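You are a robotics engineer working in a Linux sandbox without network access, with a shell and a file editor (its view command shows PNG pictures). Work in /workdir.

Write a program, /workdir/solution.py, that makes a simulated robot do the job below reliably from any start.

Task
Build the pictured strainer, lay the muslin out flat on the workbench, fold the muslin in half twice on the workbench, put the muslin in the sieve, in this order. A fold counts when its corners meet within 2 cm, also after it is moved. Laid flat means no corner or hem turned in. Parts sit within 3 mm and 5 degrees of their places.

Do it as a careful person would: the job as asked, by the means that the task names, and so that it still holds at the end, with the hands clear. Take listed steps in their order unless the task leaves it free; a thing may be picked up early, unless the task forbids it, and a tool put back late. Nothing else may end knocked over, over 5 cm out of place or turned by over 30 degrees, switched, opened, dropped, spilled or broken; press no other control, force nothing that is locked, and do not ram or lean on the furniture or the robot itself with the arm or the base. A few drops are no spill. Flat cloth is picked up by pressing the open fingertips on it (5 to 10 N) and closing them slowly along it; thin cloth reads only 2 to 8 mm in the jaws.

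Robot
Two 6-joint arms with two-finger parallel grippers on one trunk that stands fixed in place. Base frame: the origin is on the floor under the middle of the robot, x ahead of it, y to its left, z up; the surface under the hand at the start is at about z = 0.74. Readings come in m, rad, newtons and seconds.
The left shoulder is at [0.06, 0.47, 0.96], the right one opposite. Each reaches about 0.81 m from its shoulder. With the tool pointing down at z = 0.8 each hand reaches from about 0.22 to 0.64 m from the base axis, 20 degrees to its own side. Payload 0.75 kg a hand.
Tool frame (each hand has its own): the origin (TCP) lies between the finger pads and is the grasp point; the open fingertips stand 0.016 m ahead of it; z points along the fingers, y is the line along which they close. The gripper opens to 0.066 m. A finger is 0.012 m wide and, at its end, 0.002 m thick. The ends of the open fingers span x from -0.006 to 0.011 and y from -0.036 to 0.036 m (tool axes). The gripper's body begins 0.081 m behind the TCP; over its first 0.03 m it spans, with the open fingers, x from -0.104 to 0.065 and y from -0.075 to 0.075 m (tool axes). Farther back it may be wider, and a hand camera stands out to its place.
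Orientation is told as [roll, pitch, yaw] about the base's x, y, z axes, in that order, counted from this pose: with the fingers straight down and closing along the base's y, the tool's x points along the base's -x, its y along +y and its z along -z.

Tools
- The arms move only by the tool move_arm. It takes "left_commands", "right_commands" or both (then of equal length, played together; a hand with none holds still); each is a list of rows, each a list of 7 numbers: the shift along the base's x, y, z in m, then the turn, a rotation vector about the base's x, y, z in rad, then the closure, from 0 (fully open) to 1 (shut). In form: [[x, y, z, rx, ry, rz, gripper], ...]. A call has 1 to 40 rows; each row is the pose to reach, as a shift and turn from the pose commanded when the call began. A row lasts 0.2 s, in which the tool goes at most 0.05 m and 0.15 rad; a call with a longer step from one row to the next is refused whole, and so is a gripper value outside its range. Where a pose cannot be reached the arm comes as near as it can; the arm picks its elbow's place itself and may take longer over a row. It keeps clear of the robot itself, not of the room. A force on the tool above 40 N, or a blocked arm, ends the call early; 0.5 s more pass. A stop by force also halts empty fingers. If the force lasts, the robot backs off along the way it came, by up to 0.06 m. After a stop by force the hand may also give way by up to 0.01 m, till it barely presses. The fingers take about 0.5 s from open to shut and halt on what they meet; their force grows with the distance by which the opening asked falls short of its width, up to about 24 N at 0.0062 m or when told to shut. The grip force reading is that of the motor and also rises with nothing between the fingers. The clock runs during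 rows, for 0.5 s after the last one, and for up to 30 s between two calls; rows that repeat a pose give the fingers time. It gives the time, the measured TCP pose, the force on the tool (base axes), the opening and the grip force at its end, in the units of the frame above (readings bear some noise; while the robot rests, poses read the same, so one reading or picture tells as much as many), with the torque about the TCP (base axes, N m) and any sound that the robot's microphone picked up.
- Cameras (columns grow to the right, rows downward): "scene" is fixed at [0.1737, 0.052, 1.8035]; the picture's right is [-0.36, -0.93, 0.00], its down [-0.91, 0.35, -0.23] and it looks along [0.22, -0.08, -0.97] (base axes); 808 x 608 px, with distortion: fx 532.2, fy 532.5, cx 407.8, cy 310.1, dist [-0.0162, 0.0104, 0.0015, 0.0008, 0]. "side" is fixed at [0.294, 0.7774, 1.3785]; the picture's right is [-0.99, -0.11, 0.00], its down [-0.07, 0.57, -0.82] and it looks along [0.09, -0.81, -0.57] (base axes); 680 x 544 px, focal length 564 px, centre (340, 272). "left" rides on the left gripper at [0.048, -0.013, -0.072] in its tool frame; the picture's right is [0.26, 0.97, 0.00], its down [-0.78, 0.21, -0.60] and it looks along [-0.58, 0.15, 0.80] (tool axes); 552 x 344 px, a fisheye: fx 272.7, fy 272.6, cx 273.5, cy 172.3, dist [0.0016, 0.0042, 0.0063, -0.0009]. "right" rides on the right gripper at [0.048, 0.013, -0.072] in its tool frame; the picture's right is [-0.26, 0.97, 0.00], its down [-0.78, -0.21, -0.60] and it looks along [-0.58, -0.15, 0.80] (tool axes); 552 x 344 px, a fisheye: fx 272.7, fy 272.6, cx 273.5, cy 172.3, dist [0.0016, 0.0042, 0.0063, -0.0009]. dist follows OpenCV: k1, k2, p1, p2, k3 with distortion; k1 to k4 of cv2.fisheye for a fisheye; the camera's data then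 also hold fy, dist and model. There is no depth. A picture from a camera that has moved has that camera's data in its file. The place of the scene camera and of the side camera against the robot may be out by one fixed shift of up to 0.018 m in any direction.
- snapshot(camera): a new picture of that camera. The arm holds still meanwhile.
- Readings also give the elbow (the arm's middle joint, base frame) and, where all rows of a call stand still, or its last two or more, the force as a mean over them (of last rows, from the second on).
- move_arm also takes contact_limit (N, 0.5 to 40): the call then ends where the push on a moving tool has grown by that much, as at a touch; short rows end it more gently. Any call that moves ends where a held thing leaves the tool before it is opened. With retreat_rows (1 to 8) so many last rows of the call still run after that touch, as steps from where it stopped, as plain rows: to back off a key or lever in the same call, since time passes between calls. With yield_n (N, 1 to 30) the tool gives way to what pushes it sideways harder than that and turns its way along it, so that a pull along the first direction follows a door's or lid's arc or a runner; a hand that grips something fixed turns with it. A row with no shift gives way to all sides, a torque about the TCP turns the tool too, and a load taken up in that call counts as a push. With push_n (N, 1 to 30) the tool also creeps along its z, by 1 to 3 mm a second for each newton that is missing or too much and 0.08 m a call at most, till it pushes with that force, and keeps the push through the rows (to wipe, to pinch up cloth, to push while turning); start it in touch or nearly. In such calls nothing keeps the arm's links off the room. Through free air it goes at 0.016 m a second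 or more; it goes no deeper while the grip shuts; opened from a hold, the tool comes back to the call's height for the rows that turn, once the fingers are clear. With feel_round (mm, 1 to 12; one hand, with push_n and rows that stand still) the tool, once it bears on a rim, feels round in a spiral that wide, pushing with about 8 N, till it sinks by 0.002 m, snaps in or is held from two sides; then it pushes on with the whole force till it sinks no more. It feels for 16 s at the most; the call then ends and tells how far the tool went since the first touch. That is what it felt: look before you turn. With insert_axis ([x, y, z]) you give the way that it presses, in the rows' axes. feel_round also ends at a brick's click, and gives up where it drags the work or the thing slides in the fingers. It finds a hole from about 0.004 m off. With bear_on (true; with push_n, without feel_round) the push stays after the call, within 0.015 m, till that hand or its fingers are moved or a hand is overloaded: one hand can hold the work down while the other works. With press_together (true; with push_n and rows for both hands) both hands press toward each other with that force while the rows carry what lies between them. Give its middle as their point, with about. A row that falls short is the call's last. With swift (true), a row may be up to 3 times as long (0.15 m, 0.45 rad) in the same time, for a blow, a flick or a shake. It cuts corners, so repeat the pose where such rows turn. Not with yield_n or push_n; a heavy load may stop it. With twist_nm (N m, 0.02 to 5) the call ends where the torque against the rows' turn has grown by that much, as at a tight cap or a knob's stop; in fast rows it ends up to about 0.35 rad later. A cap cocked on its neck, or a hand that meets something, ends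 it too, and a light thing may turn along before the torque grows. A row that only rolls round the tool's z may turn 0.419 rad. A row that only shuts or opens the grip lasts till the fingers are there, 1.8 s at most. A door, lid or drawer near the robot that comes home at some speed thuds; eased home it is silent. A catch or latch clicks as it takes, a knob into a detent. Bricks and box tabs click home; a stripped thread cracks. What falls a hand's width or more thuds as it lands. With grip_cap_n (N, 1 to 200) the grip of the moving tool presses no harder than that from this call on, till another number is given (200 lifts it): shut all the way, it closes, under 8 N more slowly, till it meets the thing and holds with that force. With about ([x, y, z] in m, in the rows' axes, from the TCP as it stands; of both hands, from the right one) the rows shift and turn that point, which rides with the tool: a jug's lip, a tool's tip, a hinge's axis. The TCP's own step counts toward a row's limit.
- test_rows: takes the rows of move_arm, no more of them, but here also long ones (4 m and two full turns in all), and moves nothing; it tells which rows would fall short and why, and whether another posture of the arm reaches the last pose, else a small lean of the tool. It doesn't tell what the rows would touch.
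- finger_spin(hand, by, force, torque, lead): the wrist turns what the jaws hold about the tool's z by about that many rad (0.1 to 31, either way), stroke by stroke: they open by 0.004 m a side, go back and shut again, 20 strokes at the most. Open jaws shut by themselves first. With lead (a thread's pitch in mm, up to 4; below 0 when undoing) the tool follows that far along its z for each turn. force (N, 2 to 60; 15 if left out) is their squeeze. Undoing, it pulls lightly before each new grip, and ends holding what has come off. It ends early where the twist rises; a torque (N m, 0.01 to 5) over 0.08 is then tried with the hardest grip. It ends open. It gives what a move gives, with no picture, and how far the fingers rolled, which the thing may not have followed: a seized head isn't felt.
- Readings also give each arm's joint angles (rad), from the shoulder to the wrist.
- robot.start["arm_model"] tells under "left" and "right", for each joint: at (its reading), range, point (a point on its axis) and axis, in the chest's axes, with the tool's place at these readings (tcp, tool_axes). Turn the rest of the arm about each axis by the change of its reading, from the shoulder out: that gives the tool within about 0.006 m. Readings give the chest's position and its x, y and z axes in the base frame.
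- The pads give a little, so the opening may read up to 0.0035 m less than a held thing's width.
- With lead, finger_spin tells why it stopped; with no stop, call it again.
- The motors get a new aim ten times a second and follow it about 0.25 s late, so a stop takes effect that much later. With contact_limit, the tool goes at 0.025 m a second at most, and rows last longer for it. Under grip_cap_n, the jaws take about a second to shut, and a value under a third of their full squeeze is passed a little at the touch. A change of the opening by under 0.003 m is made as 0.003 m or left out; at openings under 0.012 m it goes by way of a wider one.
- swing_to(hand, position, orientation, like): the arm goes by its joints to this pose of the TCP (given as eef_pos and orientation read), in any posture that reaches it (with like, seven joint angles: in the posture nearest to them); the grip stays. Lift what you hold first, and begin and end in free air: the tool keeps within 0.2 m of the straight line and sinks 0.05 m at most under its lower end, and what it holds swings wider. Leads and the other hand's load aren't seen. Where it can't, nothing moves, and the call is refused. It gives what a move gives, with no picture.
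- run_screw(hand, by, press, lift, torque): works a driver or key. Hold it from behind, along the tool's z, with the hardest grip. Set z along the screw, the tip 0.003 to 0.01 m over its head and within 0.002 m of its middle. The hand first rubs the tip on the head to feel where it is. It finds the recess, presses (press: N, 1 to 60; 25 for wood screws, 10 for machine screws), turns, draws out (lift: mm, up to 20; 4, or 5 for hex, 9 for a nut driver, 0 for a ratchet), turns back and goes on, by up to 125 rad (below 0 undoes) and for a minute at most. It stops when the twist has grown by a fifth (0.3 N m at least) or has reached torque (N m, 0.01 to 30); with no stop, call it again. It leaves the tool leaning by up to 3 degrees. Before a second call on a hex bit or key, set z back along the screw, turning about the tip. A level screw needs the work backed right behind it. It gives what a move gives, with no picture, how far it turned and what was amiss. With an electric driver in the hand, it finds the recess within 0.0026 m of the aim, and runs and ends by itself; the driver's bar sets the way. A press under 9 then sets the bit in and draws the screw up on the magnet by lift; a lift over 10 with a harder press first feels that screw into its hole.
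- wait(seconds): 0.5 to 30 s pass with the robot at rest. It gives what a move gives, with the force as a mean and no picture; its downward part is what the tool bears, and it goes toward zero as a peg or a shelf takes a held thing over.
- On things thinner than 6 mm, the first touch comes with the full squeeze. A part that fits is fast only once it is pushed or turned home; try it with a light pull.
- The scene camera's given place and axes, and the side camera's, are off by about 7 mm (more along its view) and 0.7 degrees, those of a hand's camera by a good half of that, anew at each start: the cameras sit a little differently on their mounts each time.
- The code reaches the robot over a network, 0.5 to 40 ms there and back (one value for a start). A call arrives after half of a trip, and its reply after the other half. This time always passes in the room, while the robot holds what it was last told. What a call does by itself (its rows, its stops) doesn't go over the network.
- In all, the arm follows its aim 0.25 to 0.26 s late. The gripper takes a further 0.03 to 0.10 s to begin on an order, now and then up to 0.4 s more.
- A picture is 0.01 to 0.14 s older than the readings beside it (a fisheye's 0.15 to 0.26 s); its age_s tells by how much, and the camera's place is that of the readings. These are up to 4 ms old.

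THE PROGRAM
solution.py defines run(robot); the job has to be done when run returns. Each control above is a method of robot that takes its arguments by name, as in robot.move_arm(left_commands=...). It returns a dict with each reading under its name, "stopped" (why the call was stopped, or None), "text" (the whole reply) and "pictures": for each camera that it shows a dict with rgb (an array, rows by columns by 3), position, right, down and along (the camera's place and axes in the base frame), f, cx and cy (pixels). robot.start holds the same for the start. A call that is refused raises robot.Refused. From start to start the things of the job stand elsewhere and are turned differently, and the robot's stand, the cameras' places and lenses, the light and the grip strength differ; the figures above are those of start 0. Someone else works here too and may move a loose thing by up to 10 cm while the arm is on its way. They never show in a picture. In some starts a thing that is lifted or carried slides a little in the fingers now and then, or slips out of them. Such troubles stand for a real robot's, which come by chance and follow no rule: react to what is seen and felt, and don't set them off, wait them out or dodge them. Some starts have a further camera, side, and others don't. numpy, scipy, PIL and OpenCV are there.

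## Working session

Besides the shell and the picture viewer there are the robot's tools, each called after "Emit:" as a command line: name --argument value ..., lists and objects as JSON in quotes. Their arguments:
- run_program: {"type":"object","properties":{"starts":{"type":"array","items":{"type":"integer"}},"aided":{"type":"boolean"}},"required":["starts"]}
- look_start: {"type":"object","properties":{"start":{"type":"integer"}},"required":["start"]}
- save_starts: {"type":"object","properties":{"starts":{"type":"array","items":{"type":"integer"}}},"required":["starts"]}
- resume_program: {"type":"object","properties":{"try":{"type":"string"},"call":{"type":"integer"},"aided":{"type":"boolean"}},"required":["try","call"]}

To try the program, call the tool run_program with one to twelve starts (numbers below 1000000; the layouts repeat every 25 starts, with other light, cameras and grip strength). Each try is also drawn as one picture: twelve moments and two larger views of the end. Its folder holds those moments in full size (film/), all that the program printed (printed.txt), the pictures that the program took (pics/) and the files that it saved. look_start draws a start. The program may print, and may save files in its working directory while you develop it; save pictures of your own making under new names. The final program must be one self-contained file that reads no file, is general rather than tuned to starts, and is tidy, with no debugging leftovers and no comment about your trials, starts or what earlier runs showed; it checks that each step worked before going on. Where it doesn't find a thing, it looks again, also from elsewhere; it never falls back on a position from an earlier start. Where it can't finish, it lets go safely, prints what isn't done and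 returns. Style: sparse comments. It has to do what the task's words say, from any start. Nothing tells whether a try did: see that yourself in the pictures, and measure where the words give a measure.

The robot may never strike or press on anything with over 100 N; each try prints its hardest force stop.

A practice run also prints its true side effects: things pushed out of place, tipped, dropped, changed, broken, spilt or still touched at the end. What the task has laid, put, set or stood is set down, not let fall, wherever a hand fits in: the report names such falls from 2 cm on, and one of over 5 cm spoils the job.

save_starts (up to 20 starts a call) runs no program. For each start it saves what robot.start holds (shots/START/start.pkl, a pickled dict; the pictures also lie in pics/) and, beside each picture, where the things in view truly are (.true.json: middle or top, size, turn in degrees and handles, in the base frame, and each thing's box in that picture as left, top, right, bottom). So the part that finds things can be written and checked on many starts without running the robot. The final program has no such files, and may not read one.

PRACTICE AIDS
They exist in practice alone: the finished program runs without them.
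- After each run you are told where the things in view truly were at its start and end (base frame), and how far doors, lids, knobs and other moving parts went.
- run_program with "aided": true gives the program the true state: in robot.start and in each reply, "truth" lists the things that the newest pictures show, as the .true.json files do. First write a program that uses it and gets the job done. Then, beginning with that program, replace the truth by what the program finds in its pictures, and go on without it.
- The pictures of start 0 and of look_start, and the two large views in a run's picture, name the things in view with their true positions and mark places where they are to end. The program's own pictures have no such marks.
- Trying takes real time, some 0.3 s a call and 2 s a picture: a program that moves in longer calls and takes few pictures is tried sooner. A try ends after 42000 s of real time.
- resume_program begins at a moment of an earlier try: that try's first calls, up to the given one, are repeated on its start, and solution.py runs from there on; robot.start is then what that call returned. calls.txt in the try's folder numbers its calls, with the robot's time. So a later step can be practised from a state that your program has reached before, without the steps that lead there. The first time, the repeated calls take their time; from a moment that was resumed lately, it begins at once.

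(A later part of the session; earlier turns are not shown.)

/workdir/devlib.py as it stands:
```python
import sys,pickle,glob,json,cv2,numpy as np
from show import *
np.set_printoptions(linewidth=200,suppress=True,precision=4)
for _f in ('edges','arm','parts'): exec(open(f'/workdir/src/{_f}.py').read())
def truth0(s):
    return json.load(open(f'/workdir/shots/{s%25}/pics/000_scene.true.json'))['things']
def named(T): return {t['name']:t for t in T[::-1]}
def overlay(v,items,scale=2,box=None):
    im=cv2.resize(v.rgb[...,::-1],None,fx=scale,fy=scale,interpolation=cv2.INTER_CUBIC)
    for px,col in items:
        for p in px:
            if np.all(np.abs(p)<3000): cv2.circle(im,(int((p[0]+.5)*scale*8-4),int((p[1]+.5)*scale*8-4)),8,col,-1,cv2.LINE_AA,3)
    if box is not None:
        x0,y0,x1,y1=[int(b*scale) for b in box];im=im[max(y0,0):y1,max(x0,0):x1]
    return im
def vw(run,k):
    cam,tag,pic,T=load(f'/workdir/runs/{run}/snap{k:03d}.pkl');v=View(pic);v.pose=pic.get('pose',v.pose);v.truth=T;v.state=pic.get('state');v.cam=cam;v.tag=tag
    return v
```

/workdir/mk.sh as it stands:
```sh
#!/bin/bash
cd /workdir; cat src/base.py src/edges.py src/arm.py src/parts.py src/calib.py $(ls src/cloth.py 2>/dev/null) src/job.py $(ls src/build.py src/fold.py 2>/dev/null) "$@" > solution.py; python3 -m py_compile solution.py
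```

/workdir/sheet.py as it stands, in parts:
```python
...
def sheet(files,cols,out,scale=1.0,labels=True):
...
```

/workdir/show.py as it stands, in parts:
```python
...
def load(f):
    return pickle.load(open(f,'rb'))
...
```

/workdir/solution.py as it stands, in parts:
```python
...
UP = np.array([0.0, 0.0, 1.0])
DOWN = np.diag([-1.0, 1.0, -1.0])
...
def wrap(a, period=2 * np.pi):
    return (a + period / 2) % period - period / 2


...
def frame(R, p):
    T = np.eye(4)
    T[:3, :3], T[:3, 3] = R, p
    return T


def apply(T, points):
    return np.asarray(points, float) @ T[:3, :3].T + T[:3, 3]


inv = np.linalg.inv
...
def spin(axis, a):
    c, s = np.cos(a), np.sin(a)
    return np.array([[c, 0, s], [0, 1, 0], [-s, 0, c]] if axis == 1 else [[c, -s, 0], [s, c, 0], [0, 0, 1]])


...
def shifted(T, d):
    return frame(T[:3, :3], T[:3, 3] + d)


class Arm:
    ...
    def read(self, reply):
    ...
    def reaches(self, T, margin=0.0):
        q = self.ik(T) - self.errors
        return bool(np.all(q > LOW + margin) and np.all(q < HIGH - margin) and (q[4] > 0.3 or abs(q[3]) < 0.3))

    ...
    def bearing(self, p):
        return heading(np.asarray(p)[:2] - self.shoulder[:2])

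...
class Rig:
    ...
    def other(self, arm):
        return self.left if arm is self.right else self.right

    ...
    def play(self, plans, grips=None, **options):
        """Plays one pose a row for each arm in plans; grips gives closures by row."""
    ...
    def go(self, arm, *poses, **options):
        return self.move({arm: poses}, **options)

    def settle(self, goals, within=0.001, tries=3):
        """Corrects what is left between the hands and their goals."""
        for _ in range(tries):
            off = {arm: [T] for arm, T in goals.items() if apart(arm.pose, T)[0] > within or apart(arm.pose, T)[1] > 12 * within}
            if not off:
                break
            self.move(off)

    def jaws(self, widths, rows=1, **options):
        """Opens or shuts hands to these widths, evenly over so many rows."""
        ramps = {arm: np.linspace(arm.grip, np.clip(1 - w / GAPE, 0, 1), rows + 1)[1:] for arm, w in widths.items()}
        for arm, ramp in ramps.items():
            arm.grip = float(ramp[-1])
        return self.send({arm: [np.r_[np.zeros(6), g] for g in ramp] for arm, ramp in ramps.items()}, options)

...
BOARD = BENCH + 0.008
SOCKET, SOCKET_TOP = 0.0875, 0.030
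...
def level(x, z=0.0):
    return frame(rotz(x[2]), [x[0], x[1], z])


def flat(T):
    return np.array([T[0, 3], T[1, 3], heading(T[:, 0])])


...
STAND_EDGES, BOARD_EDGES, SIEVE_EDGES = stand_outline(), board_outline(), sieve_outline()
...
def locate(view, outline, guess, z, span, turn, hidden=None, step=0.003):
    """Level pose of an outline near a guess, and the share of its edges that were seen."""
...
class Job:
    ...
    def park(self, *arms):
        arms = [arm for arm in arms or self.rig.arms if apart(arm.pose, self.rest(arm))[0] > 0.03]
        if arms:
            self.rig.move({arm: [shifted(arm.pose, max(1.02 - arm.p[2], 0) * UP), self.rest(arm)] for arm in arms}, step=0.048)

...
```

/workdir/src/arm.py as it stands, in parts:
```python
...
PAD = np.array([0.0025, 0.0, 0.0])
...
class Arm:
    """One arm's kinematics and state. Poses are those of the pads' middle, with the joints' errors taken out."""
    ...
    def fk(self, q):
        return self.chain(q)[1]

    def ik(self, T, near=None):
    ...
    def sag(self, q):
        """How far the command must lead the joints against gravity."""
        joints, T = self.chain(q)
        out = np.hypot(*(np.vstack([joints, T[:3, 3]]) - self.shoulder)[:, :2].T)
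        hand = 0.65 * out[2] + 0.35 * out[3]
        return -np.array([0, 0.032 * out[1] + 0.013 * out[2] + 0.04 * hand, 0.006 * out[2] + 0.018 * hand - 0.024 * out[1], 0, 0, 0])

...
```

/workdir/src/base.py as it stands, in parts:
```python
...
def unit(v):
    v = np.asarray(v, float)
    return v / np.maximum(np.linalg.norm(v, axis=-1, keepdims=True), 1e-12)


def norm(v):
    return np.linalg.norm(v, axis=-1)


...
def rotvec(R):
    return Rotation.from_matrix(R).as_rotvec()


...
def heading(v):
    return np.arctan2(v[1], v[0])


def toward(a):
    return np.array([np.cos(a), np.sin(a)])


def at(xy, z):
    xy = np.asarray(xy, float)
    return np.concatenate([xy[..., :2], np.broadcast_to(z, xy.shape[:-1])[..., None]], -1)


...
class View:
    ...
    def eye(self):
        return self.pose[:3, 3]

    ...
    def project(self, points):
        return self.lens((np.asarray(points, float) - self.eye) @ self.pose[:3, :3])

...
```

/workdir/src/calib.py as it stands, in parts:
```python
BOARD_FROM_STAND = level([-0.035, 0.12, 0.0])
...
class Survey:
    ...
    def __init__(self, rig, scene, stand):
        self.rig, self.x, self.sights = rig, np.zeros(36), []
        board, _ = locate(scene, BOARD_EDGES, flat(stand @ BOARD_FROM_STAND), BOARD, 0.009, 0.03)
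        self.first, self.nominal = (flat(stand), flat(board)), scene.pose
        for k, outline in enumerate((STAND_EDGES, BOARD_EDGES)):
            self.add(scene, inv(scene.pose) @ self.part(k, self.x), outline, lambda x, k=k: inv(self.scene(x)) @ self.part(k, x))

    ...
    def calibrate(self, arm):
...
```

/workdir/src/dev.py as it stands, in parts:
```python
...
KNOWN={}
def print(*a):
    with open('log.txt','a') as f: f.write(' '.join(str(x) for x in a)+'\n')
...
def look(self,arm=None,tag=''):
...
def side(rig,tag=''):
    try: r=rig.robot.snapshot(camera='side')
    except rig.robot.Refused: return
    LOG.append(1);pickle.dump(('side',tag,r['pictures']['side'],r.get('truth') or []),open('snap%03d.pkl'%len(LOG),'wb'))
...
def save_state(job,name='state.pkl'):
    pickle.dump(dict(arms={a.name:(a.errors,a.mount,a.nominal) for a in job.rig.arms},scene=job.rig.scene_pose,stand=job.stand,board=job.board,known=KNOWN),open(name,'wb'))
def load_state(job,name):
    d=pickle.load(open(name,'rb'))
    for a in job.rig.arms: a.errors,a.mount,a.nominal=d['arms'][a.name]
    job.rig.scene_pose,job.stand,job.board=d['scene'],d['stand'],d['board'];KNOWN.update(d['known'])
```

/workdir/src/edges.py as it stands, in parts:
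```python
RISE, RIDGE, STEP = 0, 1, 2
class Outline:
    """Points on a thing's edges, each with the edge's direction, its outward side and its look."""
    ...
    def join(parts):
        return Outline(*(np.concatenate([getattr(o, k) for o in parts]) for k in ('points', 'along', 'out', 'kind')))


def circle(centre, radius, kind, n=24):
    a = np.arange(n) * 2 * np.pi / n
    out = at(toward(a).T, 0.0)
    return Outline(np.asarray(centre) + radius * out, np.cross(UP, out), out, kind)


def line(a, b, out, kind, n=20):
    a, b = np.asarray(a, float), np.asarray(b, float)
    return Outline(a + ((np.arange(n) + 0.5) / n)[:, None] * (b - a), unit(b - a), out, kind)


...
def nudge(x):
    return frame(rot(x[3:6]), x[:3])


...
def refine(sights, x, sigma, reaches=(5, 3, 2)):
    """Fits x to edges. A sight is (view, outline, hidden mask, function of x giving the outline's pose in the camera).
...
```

View /workdir/v/a.png

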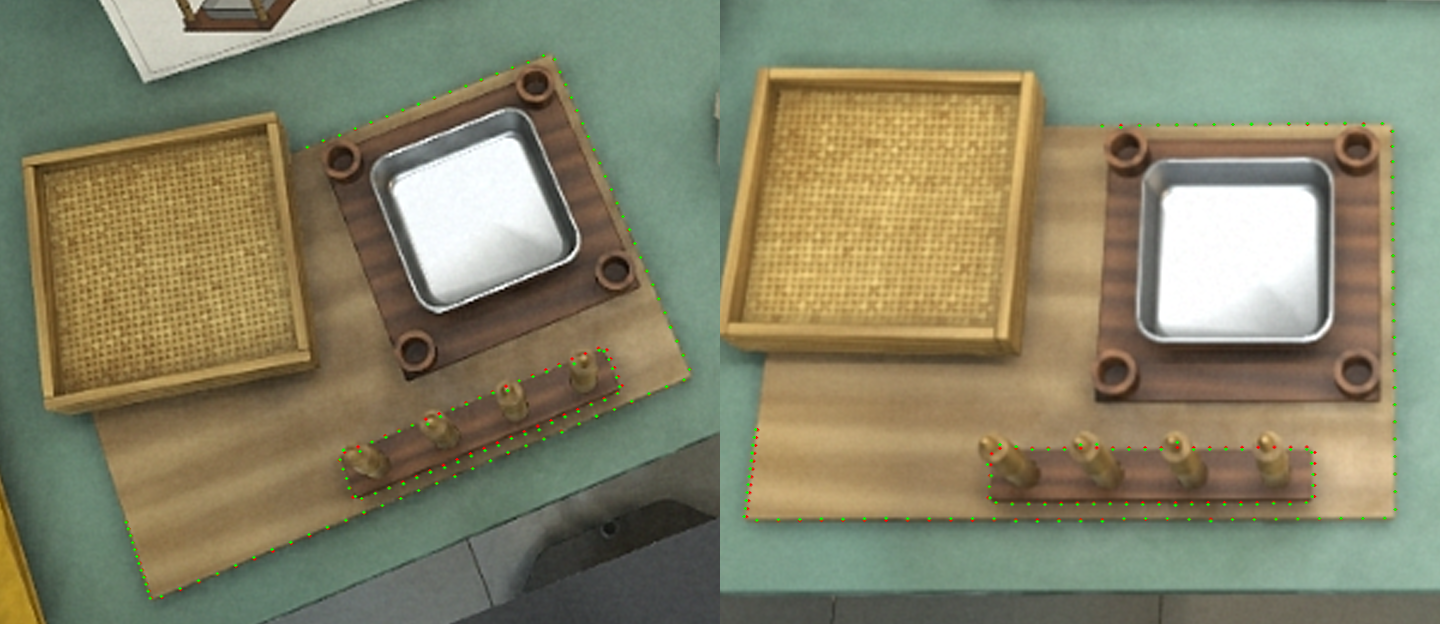

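```bash
cd /workdir; python3 - <<'E'
import re
s=open('src/calib.py').read()
s=s.replace("board, _ = locate(scene, BOARD_EDGES, flat(stand @ BOARD_FROM_STAND), BOARD, 0.009, 0.03)","board, _ = locate(scene, BOARD_EDGES, flat(stand @ BOARD_FROM_STAND), BOARD, 0, 0)")
open('src/calib.py','w').write(s)
E
cat > src/exp5.py <<'E'


def lean_needed(arm,p):
    for a in np.arange(0,0.9,0.03):
        R=spin(2,arm.bearing(p))@spin(1,-a)@DOWN
        if all(arm.reaches(frame(R,p+dz*UP),0.05) for dz in (-0.01,0.1)): return a
    return 9
def tool(arm,p,a): return frame(spin(2,arm.bearing(p))@spin(1,-a)@DOWN,p)
def tr(job,t):
    s=KNOWN['drip stand'];S=level([*s['centre'][:2],np.radians(s['yaw']+90)],BOARD)
    return apply(job.stand@inv(S),t)
def legs(job): return [(apply(inv(job.stand),tr(job,t['centre'])).round(4).tolist(),t['tilt']) for t in KNOWN['legs']]
def run(robot):
    job=Job(robot);rig=job.rig
    job.calibrate()
    save_state(job)
    t=KNOWN['drip stand']
    print('stand err',(flat(job.stand)[:2]-t['centre'][:2])*1000,wrap(np.degrees(flat(job.stand)[2])-t['yaw'],90),'board',flat(inv(job.stand)@job.board))
    free=[apply(job.board,[-0.126,w,0.087]) for w in (-0.15,-0.09,-0.03,0.03)]
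    for su,sw in ((1,1),(1,-1),(-1,1),(-1,-1)):
        P=apply(job.stand,[su*SOCKET,sw*SOCKET,0.087+0.006])
        a,arm=min(((max(lean_needed(arm,P),lean_needed(arm,free[-1 if arm.side>0 else 0])),arm) for arm in rig.arms),key=lambda x:x[0])
        p=free.pop(-1 if arm.side>0 else 0)
        print('socket',su,sw,arm.name,a)
        job.park(rig.other(arm))
        G=tool(arm,p,a)
        rig.go(arm,shifted(G,0.1*UP),step=0.048,grip=0.3)
        rig.look(arm,'above')
        rig.go(arm,G,step=0.025);print('off',(arm.p-p)*1000);rig.settle({arm:G});print('off',(arm.p-p)*1000)
        rig.look(arm,'at')
        rig.jaws({arm:0},3);print('width',arm.width,legs(job))
        rig.look(arm,'gripped')
        rig.go(arm,shifted(G,0.03*UP),step=0.012)
        H=tool(arm,P,a)
        rig.go(arm,shifted(G,0.07*UP),shifted(H,0.07*UP),shifted(H,0.032*UP),step=0.035)
        rig.settle({arm:shifted(H,0.032*UP)})
        rig.look(arm,'hover');print('hover off',(arm.p-P)*1000,legs(job))
        r=rig.go(arm,shifted(H,-0.002*UP),step=0.008);print('down',(arm.p-P)*1000,r['text'])
        rig.look(arm,'down');print(legs(job))
        r=rig.play({arm:[arm.pose]*10},push_n=25,feel_round=3,insert_axis=[0,0,-1]);print('push',(arm.p-P)*1000,r['text'])
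        rig.look(arm,'pushed');print(legs(job))
        rig.go(arm,shifted(arm.pose,0.0015*UP))
        rig.jaws({arm:0.045},2)
        rig.go(arm,shifted(arm.pose,0.1*UP))
        rig.look(arm,'left');print(legs(job))
    job.park()
    rig.look(None,'end');print(legs(job));side(rig)
E
./mk.sh src/dev.py src/exp5.py
```

```text
(no output)
```

Emit:
run_program --starts '[0,3]' --aided true

```text
start 0: the program ran to its end; ended at 204 s after 129 calls; force stops 0; side effects: none; picture: runs/009_start0/film.png
truly, at the start (base frame, m): bamboo leg middle [0.314, 0.178, 0.81], turned 91.0 degrees; bamboo leg middle [0.315, 0.118, 0.81], turned 91.0 degrees; bamboo leg middle [0.317, 0.058, 0.81], turned 91.0 degrees; bamboo leg middle [0.318, -0.002, 0.81], turned 91.0 degrees; sieve middle [0.529, 0.282, 0.772], turned -100.0 degrees; muslin middle [0.435, -0.242, 0.758], its own corners [[0.53, -0.269, 0.742], [0.497, -0.192, 0.741], [0.368, -0.155, 0.742], [0.414, -0.341, 0.741]], 26% lying open; workbench top [0.593, -0.23, 0.74], turned 91.0 degrees; sieve top [0.529, 0.282, 0.772], turned 80.0 degrees; parts board middle [0.44, 0.151, 0.75], turned -89.0 degrees; drip stand middle [0.478, 0.032, 0.771], turned -89.0 degrees; basket middle [0.384, -0.605, 0.765], turned -89.0 degrees
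truly, at the end (base frame, m): bamboo leg middle [0.561, 0.124, 0.816], turned 99.0 degrees; bamboo leg middle [0.318, 0.077, 0.77], turned 80.0 degrees; bamboo leg middle [0.324, -0.113, 0.754], turned 152.0 degrees; bamboo leg middle [0.527, -0.147, 0.75], turned 109.0 degrees; sieve middle [0.529, 0.282, 0.772], turned -100.0 degrees; muslin middle [0.435, -0.242, 0.757], its own corners [[0.528, -0.27, 0.742], [0.496, -0.191, 0.741], [0.368, -0.155, 0.742], [0.414, -0.341, 0.741]], 26% lying open; workbench top [0.593, -0.23, 0.74], turned 91.0 degrees; sieve top [0.529, 0.282, 0.772], turned 80.0 degrees; basket middle [0.384, -0.605, 0.765], turned -89.0 degrees; folded yellow t-shirt middle [0.437, 0.602, 0.769], turned -87.0 degrees; folded yellow t-shirt middle [0.454, 0.608, 0.749], turned -90.0 degrees

start 3: the program ran to its end; ended at 200 s after 128 calls; force stops 0; side effects: none; picture: runs/009_start3/film.png
truly, at the start (base frame, m): bamboo leg middle [0.389, 0.159, 0.81], turned 90.0 degrees; bamboo leg middle [0.389, 0.099, 0.81], turned 90.0 degrees; bamboo leg middle [0.39, 0.039, 0.81], turned 90.0 degrees; bamboo leg middle [0.39, -0.021, 0.81], turned 90.0 degrees; sieve middle [0.617, 0.281, 0.772], turned -86.0 degrees; muslin middle [0.439, -0.291, 0.76], its own corners [[0.523, -0.286, 0.746], [0.464, -0.236, 0.741], [0.362, -0.235, 0.741], [0.435, -0.39, 0.741]], 22% lying open; workbench top [0.66, -0.255, 0.74], turned 90.0 degrees; sieve top [0.617, 0.281, 0.772], turned 94.0 degrees; parts board middle [0.514, 0.13, 0.75], turned -90.0 degrees; drip stand middle [0.55, 0.01, 0.771], turned -90.0 degrees; basket middle [0.442, -0.626, 0.765], turned -90.0 degrees
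truly, at the end (base frame, m): bamboo leg middle [0.639, 0.096, 0.816], turned 98.0 degrees; bamboo leg middle [0.463, 0.098, 0.816], turned 96.0 degrees; bamboo leg middle [0.461, -0.078, 0.817], turned 80.0 degrees; bamboo leg middle [0.658, -0.219, 0.75], turned 130.0 degrees; sieve middle [0.617, 0.281, 0.772], turned -86.0 degrees; muslin middle [0.439, -0.291, 0.76], its own corners [[0.523, -0.286, 0.746], [0.464, -0.236, 0.741], [0.362, -0.235, 0.741], [0.435, -0.39, 0.741]], 22% lying open; workbench top [0.66, -0.255, 0.74], turned 90.0 degrees; sieve top [0.617, 0.281, 0.772], turned 94.0 degrees; basket middle [0.442, -0.626, 0.765], turned -90.0 degrees; folded yellow t-shirt middle [0.521, 0.581, 0.769], turned -89.0 degrees
```

```bash
cd /workdir; cut -c1-330 runs/009_start0/log.txt | grep -v '^right_\|^left_\|^chest\|^clock' | head -70
```

```text
stand err [-3.1484  0.7279] 0.6083394584189818 board [-0.0352  0.1199 -0.0012]
socket 1 1 left 0.21
off [-0.0681 -1.4957  0.6722]
off [-0.8337  0.5687  0.1879]
width 0.0187 [([-0.1614, 0.1488, 0.062], 0), ([-0.1615, 0.0888, 0.062], 0), ([-0.1605, 0.0288, 0.062], 0), ([-0.1606, -0.0312, 0.062], 0)]
hover off [-0.3506 -0.0663 28.9673] [([0.0865, 0.0865, 0.096], 0), ([-0.1615, 0.0888, 0.062], 0), ([-0.1605, 0.0288, 0.062], 0), ([-0.1606, -0.0312, 0.062], 0)]
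down [ 3.7959 -1.2109  8.9314] clock: 65.7
left joints allow a turn about the tool's z of: [2.967, -2.967]
[([0.0895, 0.0865, 0.079], 3), ([-0.1615, 0.0888, 0.062], 0), ([-0.1605, 0.0288, 0.062], 0), ([-0.1606, -0.0312, 0.062], 0)]
   STOP 77.1 stopped in row 10 (left hand): it sank and bears again, or is held from two sides; the commanded pose is now the measured one
push [ 11.3955  -6.6509 -36.0982] clock: 77.1
left joints allow a turn about the tool's z of: [2.967, -2.967]
the left tool went since the first touch: [0.0078, -0.0053, -0.045]
stopped in row 10 (left hand): it sank and bears again, or is held from two sides; the commanded pose is now the measured one
[([0.0891, 0.0869, 0.069], 0), ([-0.1579, 0.0906, 0.062], 0), ([-0.158, 0.0305, 0.062], 0), ([-0.1591, -0.0295, 0.062], 0)]
[([0.0881, 0.088, 0.068], 0), ([-0.1579, 0.0906, 0.062], 0), ([-0.158, 0.0305, 0.062], 0), ([-0.1591, -0.0295, 0.062], 0)]
socket 1 -1 right 0.42
off [0.1777 3.122  1.8869]
off [ 0.0878 -0.1827 -1.1107]
width 0.0187 [([0.0881, 0.088, 0.068], 0), ([-0.1579, 0.0906, 0.062], 0), ([-0.158, 0.0305, 0.062], 0), ([-0.1591, -0.0295, 0.062], 0)]
hover off [-0.2512  0.4456 33.2177] [([0.0881, 0.088, 0.068], 0), ([-0.1579, 0.0906, 0.062], 0), ([-0.158, 0.0305, 0.062], 0), ([0.09, -0.0862, 0.104], 1)]
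down [ 6.1513  3.9342 18.5311] clock: 102.0
right joints allow a turn about the tool's z of: [2.967, -2.967]
[([0.0881, 0.088, 0.068], 0), ([-0.1579, 0.0906, 0.062], 0), ([-0.158, 0.0305, 0.062], 0), ([0.0951, -0.0834, 0.091], 4)]
push [ 6.9006  4.7308 12.8479] clock: 118.7
right joints allow a turn about the tool's z of: [2.967, -2.967]
the right tool went since the first touch: [0.001, 0.0007, -0.0057]
[([0.0881, 0.088, 0.068], 0), ([-0.1579, 0.0906, 0.062], 0), ([-0.158, 0.0305, 0.062], 0), ([0.0951, -0.0844, 0.091], 2)]
[([0.0881, 0.088, 0.068], 0), ([-0.1579, 0.0906, 0.062], 0), ([-0.158, 0.0305, 0.062], 0), ([0.0447, -0.1827, 0.002], 90)]
socket -1 1 left 0.0
off [ 0.2806 -1.1251 -0.0482]
off [ 0.5629 -0.2564 -0.6197]
width 0.0187 [([0.0881, 0.088, 0.068], 0), ([-0.1579, 0.0906, 0.062], 0), ([-0.158, 0.0305, 0.062], 0), ([0.0447, -0.1817, 0.002], 90)]
hover off [ 0.5778 -0.2148 32.3815] [([0.0881, 0.088, 0.068], 0), ([-0.084, 0.087, 0.102], 1), ([-0.158, 0.0305, 0.062], 0), ([0.0447, -0.1817, 0.002], 90)]
down [ 4.9307 -6.6061 16.8455] clock: 140.1
left joints allow a turn about the tool's z of: [2.967, -2.967]
[([0.0881, 0.088, 0.068], 0), ([-0.0802, 0.0808, 0.091], 6), ([-0.158, 0.0305, 0.062], 0), ([0.0447, -0.1817, 0.002], 90)]
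push [ 4.0297 -4.9182 10.7383] clock: 156.8
left joints allow a turn about the tool's z of: [2.967, -2.967]
the left tool went since the first touch: [-0.0008, 0.0016, -0.006]
[([0.0881, 0.088, 0.068], 0), ([-0.0812, 0.0829, 0.091], 3), ([-0.158, 0.0305, 0.062], 0), ([0.0447, -0.1817, 0.002], 90)]
[([0.0881, 0.088, 0.068], 0), ([-0.1564, 0.0495, 0.022], 90), ([-0.1581, 0.0295, 0.062], 0), ([0.0447, -0.1817, 0.002], 90)]
socket -1 -1 right 0.09
off [0.4615 2.5977 0.0692]
off [ 0.0397 -0.198  -1.4159]
width 0.0187 [([0.0881, 0.088, 0.068], 0), ([-0.1564, 0.0495, 0.022], 90), ([-0.1581, 0.0295, 0.062], 0), ([0.0447, -0.1817, 0.002], 90)]
hover off [ 0.478  -0.3683 31.504 ] [([0.0881, 0.088, 0.068], 0), ([-0.1564, 0.0495, 0.022], 90), ([-0.0861, -0.088, 0.1], 1), ([0.0447, -0.1817, 0.002], 90)]
down [ 6.2787  5.6217 19.3773] clock: 179.8
right joints allow a turn about the tool's z of: [2.967, -2.967]
[([0.0881, 0.088, 0.068], 0), ([-0.1564, 0.0495, 0.022], 90), ([-0.0799, -0.0823, 0.091], 5), ([0.0447, -0.1817, 0.002], 90)]
push [ 4.6717  4.2113 12.8004] clock: 196.5
right joints allow a turn about the tool's z of: [2.967, -2.967]
the right tool went since the first touch: [-0.0014, -0.0016, -0.007]
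[([0.0881, 0.088, 0.068], 0), ([-0.1564, 0.0495, 0.022], 90), ([-0.082, -0.0832, 0.091], 2), ([0.0447, -0.1817, 0.002], 90)]
[([0.0881, 0.088, 0.068], 0), ([-0.1564, 0.0495, 0.022], 90), ([-0.157, -0.1406, 0.006], 96), ([0.0447, -0.1817, 0.002], 90)]
[([0.0881, 0.088, 0.068], 0), ([-0.1564, 0.0495, 0.022], 90), ([-0.157, -0.1406, 0.006], 96), ([0.0447, -0.1817, 0.002], 90)]
```

```bash
cd /workdir; python3 - <<'E'
from devlib import *
ims=[];lab=[]
for k in range(18,43):
    v=vw('009_start0',k)
    if v.cam in('left','right') and v.tag in ('at','hover','down','pushed'):
        ims.append(v.rgb[:260,110:440,::-1].copy());lab.append(f'{k} {v.cam} {v.tag}')
sheet(ims,4,'v/a.png',1.1,lab)
E
```

```text
(no output)
```

View /workdir/v/a.png

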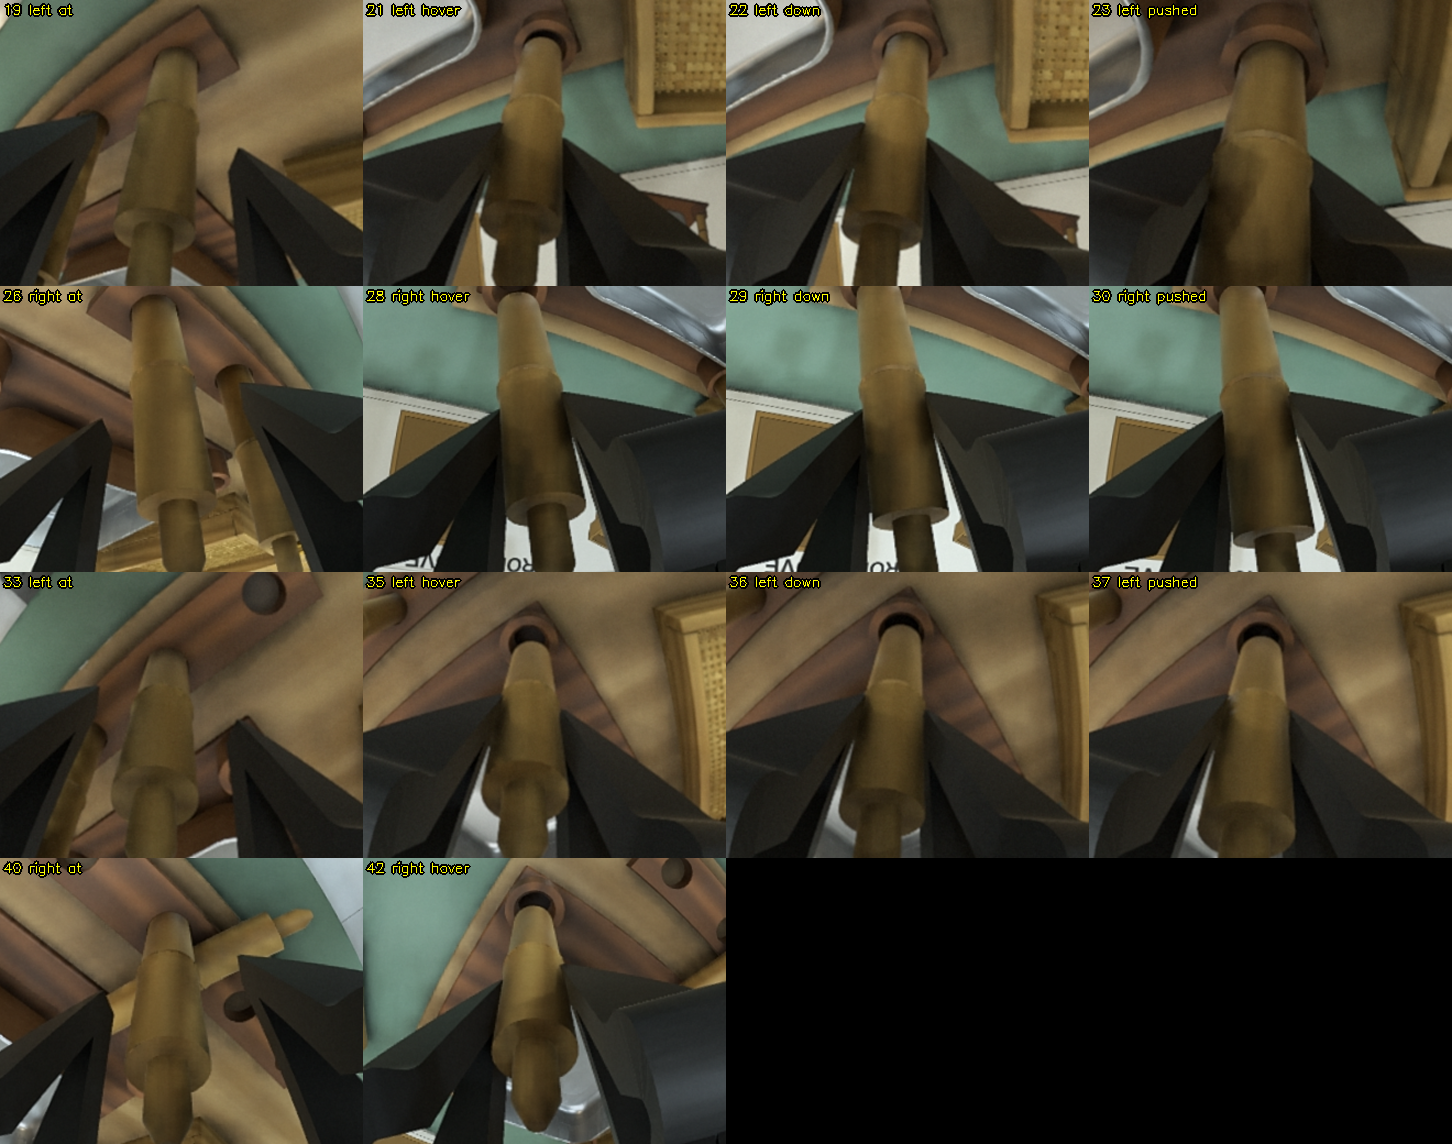

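```bash
cd /workdir; grep -v '^right_\|^left_\|^chest\|^clock\|joints allow' runs/009_start3/log.txt | grep -A1 'socket\|hover\|down\|push\|sound' | cut -c1-220 | grep -v '^--\|^off'; grep -i 'sound\|click' runs/009_start*/log.txt | head -3; cat > t12.py <<'E'
from devlib import *
X=[];Y=[]
for s in (0,10,12):
    out,st=load(f'runs/006_start{s}/cal.pkl')
    for name in('left','right'):
      A=Arm(name,st);rows=[]
      for nm,k,pose,aim,q,F,Tq in out:
        if nm!=name: continue
        sg=-A.side;q=np.array(q)[[0,1,3,4,5,6]]*[sg,1,1,sg,1,sg]
        q=A.ik(shifted(pose,pose[:3,:3]@PAD),q);c=A.ik(shifted(aim,aim[:3,:3]@PAD),q)
        T=A.fk(q);J=np.array([np.r_[(A.fk(q+d)[:3,3]-A.fk(q+d)[:3,:3]@PAD-T[:3,3]+T[:3,:3]@PAD),rotvec(A.fk(q+d)[:3,:3]@T[:3,:3].T)]/1e-6 for d in np.eye(6)*1e-6])
        rows.append((c-q-A.sag(q),J@np.r_[F,Tq]))
      d,t=np.array(rows).transpose(1,0,2)
      print(s,name,[f'{np.polyfit(d[:,j],t[:,j],1)[0]:.0f}({np.corrcoef(d[:,j],t[:,j])[0,1]:.2f})' for j in range(6)],t.std(0).round(2),t.mean(0).round(2))
E
python3 t12.py
```

```text
socket 1 1 left 0.57
hover off [-1.4181  0.1142 27.1081] [([0.086, 0.088, 0.095], 2), ([-0.161, 0.089, 0.062], 0), ([-0.16, 0.029, 0.062], 0), ([-0.16, -0.031, 0.062], 0)]
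down [-0.1307 -0.7663  0.6648] clock: 64.3
[([0.087, 0.087, 0.069], 1), ([-0.161, 0.089, 0.062], 0), ([-0.16, 0.029, 0.062], 0), ([-0.16, -0.031, 0.062], 0)]
push [ 4.6872 -2.1284 -1.4273] clock: 81.9
the left tool went since the first touch: [0.0029, -0.0013, -0.0015]
socket 1 -1 right 0.6599999999999999
hover off [-0.3422  1.0838 28.6578] [([0.089, 0.087, 0.068], 0), ([-0.16, 0.089, 0.062], 0), ([-0.16, 0.029, 0.062], 0), ([0.088, -0.085, 0.099], 1)]
down [ 5.1904  2.9435 19.9277] clock: 105.2
[([0.088, 0.087, 0.068], 0), ([-0.161, 0.089, 0.062], 0), ([-0.161, 0.029, 0.062], 0), ([0.092, -0.083, 0.091], 3)]
push [ 7.2016  5.5887 17.73  ] clock: 121.9
the right tool went since the first touch: [0.0023, 0.0025, -0.0023]
socket -1 1 left 0.0
hover off [ 0.1179 -0.1779 31.0749] [([0.088, 0.087, 0.068], 0), ([-0.089, 0.086, 0.099], 1), ([-0.161, 0.029, 0.062], 0), ([0.107, -0.229, 0.002], 90)]
down [2.9567 0.542  2.8834] clock: 143.4
[([0.088, 0.087, 0.068], 0), ([-0.087, 0.087, 0.072], 2), ([-0.161, 0.029, 0.062], 0), ([0.107, -0.229, 0.002], 90)]
push [  9.233   -4.6004 -34.5605] clock: 152.3
the left tool went since the first touch: [0.0064, -0.0055, -0.0377]
socket -1 -1 right 0.18
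hover off [-0.391  -0.8258 29.9608] [([0.089, 0.088, 0.068], 0), ([-0.087, 0.089, 0.068], 0), ([-0.09, -0.088, 0.095], 2), ([0.107, -0.228, 0.002], 90)]
down [0.9973 0.6309 3.9055] clock: 176.0
[([0.088, 0.088, 0.068], 0), ([-0.088, 0.089, 0.068], 0), ([-0.089, -0.087, 0.069], 1), ([0.107, -0.228, 0.002], 90)]
push [1.103  0.9221 2.0205] clock: 193.1
the right tool went since the first touch: [0.0003, 0.0002, -0.0018]
0 left ['-23(-0.40)', '7(0.16)', '-198(-0.90)', '1(0.07)', '140(0.71)', '-0(-0.04)'] [0.28 1.01 3.22 0.14 2.3  0.03] [-0.05  0.73  0.6   0.03  0.27  0.01]
0 right ['7(0.05)', '-19(-0.24)', '-161(-0.53)', '-6(-0.26)', '65(0.28)', '-3(-0.52)'] [0.52 1.58 3.09 0.19 2.11 0.03] [ 0.02  0.86  1.44 -0.02  0.97 -0.01]
10 left ['-12(-0.15)', '1(0.01)', '-174(-0.76)', '-14(-0.46)', '62(0.37)', '3(0.56)'] [0.39 0.99 3.09 0.22 2.13 0.04] [-0.09  0.63  0.25  0.   -0.09 -0.  ]
10 right ['7(0.08)', '35(0.72)', '-160(-0.58)', '1(0.06)', '42(0.14)', '-0(-0.08)'] [0.46 1.1  3.92 0.17 3.09 0.03] [0.1  0.69 0.84 0.05 0.42 0.01]
12 left ['-40(-0.47)', '28(0.41)', '-134(-0.68)', '-7(-0.42)', '121(0.65)', '2(0.47)'] [0.44 1.46 3.63 0.16 2.55 0.03] [-0.19  1.11  1.07  0.03  0.57  0.  ]
12 right ['29(0.22)', '30(0.36)', '-231(-0.65)', '-10(-0.47)', '42(0.12)', '-2(-0.35)'] [0.42 1.78 4.29 0.18 3.2  0.03] [ 0.05  0.95  0.67 -0.05  0.26 -0.  ]
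```

```bash
cd /workdir; cat > t13.py <<'E'
from devlib import *
def leg_outline(eye,d):
    r,body,node,rn,rt,ten=d
    a=heading(eye);parts=[]
    for rad,z0,z1,n in((r,0.002,node-.006,22),(r,node+.006,body-.001,20),(rt,body+.002,body+ten,8)):
        b=np.arccos(min(rad/norm(eye[:2]),1))
        for s in(-1,1):
            o=at(toward(a+s*b),0.);parts.append(line(o*rad+z0*UP,o*rad+z1*UP,o,STEP,n))
    foot=circle([0,0,0],r,STEP,36);foot=foot[foot.out[:,:2]@toward(a)>.3]
    top=circle([0,0,body],r,STEP,36);top=top[top.out[:,:2]@toward(a)>-.6]
    return Outline.join(parts+[foot,top])
d=[.01,.105,.057,.0105,.005,.012]
ims=[]
for run in('009_start0','009_start3'):
  st=load(f'runs/{run}/state.pkl')
  for k,w in((19,.03),(26,-.15),(33,-.03),(40,-.09)):
    v=vw(run,k);L=st['board']@frame(np.eye(3),[-.126,w,0])
    M=leg_outline(apply(inv(L),v.eye),d)
    x,cov,f=refine([(v,M,None,lambda x:inv(v.pose)@L@nudge(x))],np.zeros(6),[.003]*3+[.01,.01,1e-4],(12,8,5,3,2))
    print(x*1000,len(f[0][0]),len(M))
    marks=np.array([at(toward(heading(apply(inv(L),v.eye)))*.01,z) for z in (.04,.05,.06,.07,.125)])
    ims.append(overlay(v,[(v.project(apply(L@nudge(x),M.points)),(0,0,255)),(f[0][1],(0,255,0)),(v.project(apply(L@nudge(x),marks)),(255,255,0))],1.7,(180,0,380,310)))
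sheet(ims,4,'v/a.png',1.0,False)
E
python3 t13.py
```

```text
[ 2.0542 -3.1601  0.5693 -3.6987 -1.8052  0.    ] 124 140
[ 2.1657  0.9138  0.7847 -2.0523  1.8492  0.    ] 112 140
[ 1.841  -4.1701 -2.3366 -2.5581  5.7602  0.    ] 94 140
[ 2.4231  0.9911  0.9649 -0.124   3.5687  0.    ] 121 140
[ 4.1656  0.0251  0.9229  3.0884  1.3896 -0.    ] 95 140
[ 3.8602  0.6747  1.6929 -2.3735 12.1823  0.    ] 99 140
[ 3.5385 -0.2893 -0.3489 -3.2136 -3.4698  0.    ] 103 140
[ 3.2412  0.3632 -4.1533  3.378   7.734   0.    ] 97 139
```

View /workdir/v/a.png

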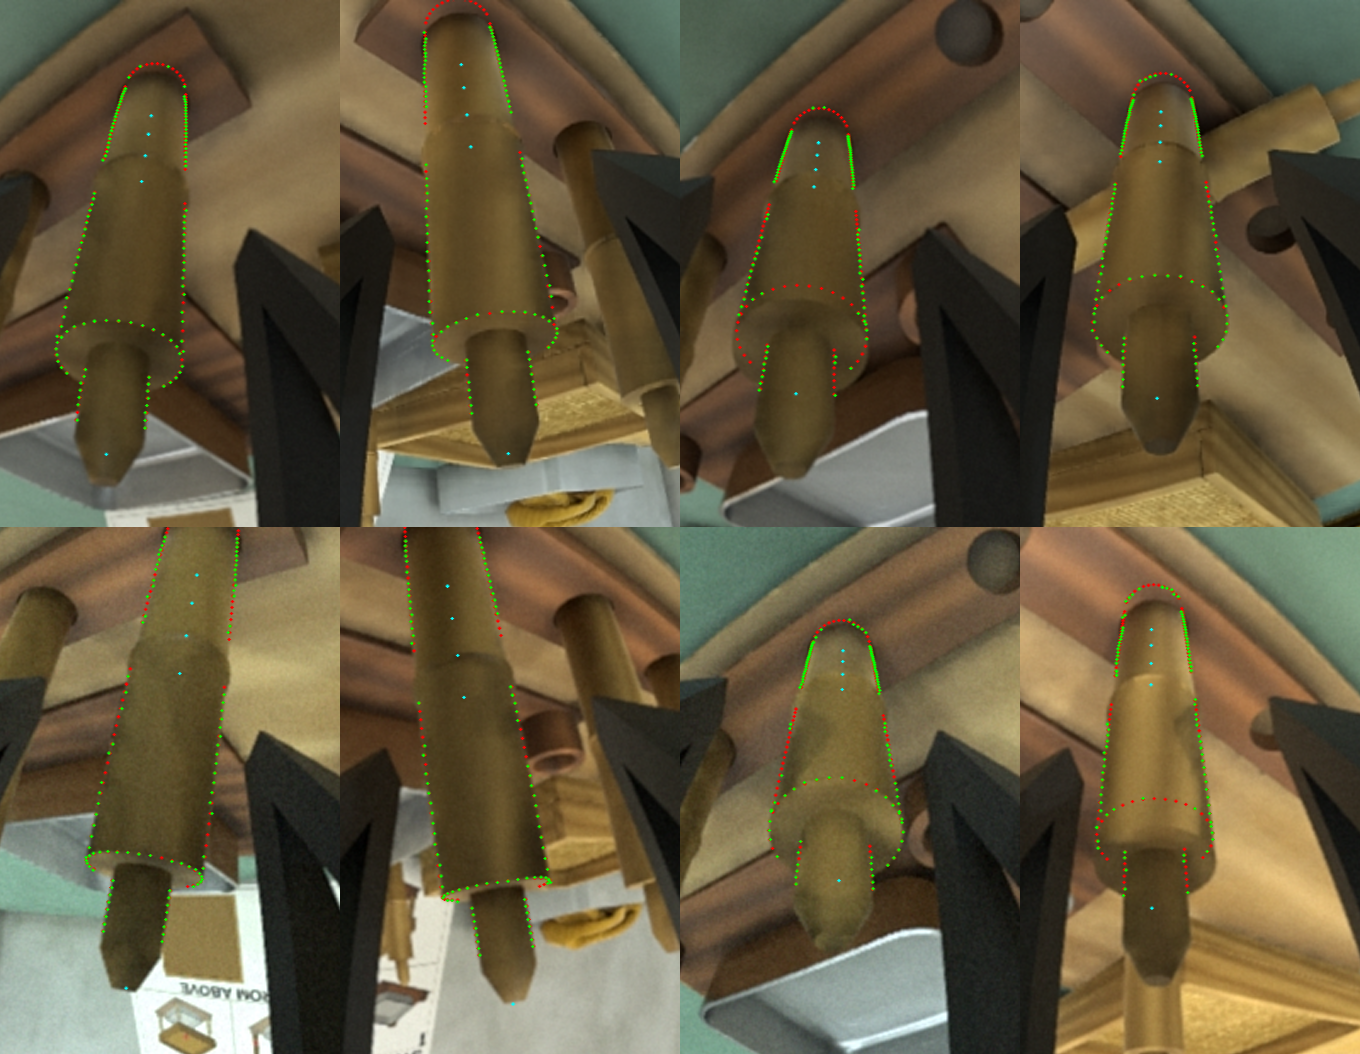

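```bash
cd /workdir; cat >> devlib.py <<'E'
def gauge(st,T=None):
    s=named(T or []).get('drip stand',st['known']['drip stand']) if T is not None else st['known']['drip stand']
    return st['stand']@inv(level([*s['centre'][:2],np.radians(s['yaw']+90)],BOARD))
E
cat > t13.py <<'E'
from devlib import *
def leg_outline(eye,d):
    r,body,node,rt,ten=d
    a=heading(eye);parts=[]
    for rad,z0,z1,n in((r,0.014,node-.006,22),(r,node+.008,body-.001,20),(rt,body+.002,body+ten,8)):
        b=np.arccos(min(rad/norm(eye[:2]),1))
        for s in(-1,1):
            o=at(toward(a+s*b),0.);parts.append(line(o*rad+z0*UP,o*rad+z1*UP,o,STEP,n))
    top=circle([0,0,body],r,STEP,36);top=top[top.out[:,:2]@toward(a)>-.6]
    return Outline.join(parts+[top])
for r in(.009,.0095,.01):
  print(r)
  for run in('009_start0','009_start3'):
    st=load(f'runs/{run}/state.pkl');G=gauge(st)
    for k,j in((19,0),(26,3),(33,1),(40,2)):
      v=vw(run,k);c=[t['centre'] for t in truth0(int(run[-1])) if t['name']=='bamboo leg'][j]
      L=frame(st['stand'][:3,:3],at(apply(G,c),BOARD))
      M=leg_outline(apply(inv(L),v.eye),[r,.105,.064,.0048,.011])
      x,cov,f=refine([(v,M,None,lambda x:inv(v.pose)@L@nudge(x))],np.zeros(6),[.003]*3+[.003,.003,1e-4],(16,12,8,5,3,2))
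      e=unit(L[:2,3]-v.eye[:2]);d=(L[:3,:3]@x[:3])
      print('  far %.1f side %.1f z %.1f n %d'%(d[:2]@e*1000,d[:2]@[-e[1],e[0]]*1000,d[2]*1000,len(f[0][0])),end=' |')
    print()
E
python3 t13.py
```

```text
0.009
  far -3.2 side 0.2 z 4.4 n 108 |  far -4.0 side 0.4 z 3.9 n 101 |  far -1.1 side -0.3 z 6.1 n 104 |  far -1.9 side 0.3 z 5.7 n 108 |
  far -5.2 side 3.7 z 2.9 n 84 |  far -3.9 side 0.2 z 2.9 n 92 |  far -3.2 side 3.1 z 4.7 n 95 |  far -2.5 side 0.5 z 6.0 n 103 |
0.0095
  far -0.3 side 0.2 z 2.4 n 116 |  far -0.6 side 0.4 z 2.3 n 114 |  far 1.2 side -0.4 z 3.7 n 108 |  far 0.4 side 0.3 z 3.4 n 116 |
  far -1.4 side 4.0 z 1.9 n 102 |  far 0.3 side 0.3 z 2.3 n 102 |  far -1.3 side 3.2 z 2.3 n 102 |  far 0.5 side 0.5 z 3.7 n 116 |
0.01
  far 2.6 side 0.2 z 0.6 n 112 |  far 2.4 side 0.5 z 1.0 n 116 |  far 3.4 side -0.4 z 1.4 n 107 |  far 2.8 side 0.3 z 1.1 n 112 |
  far 1.7 side 4.1 z 1.1 n 105 |  far 3.9 side 0.3 z 1.8 n 105 |  far 0.7 side 3.4 z -0.3 n 94 |  far 3.2 side 0.5 z 1.6 n 114 |
```

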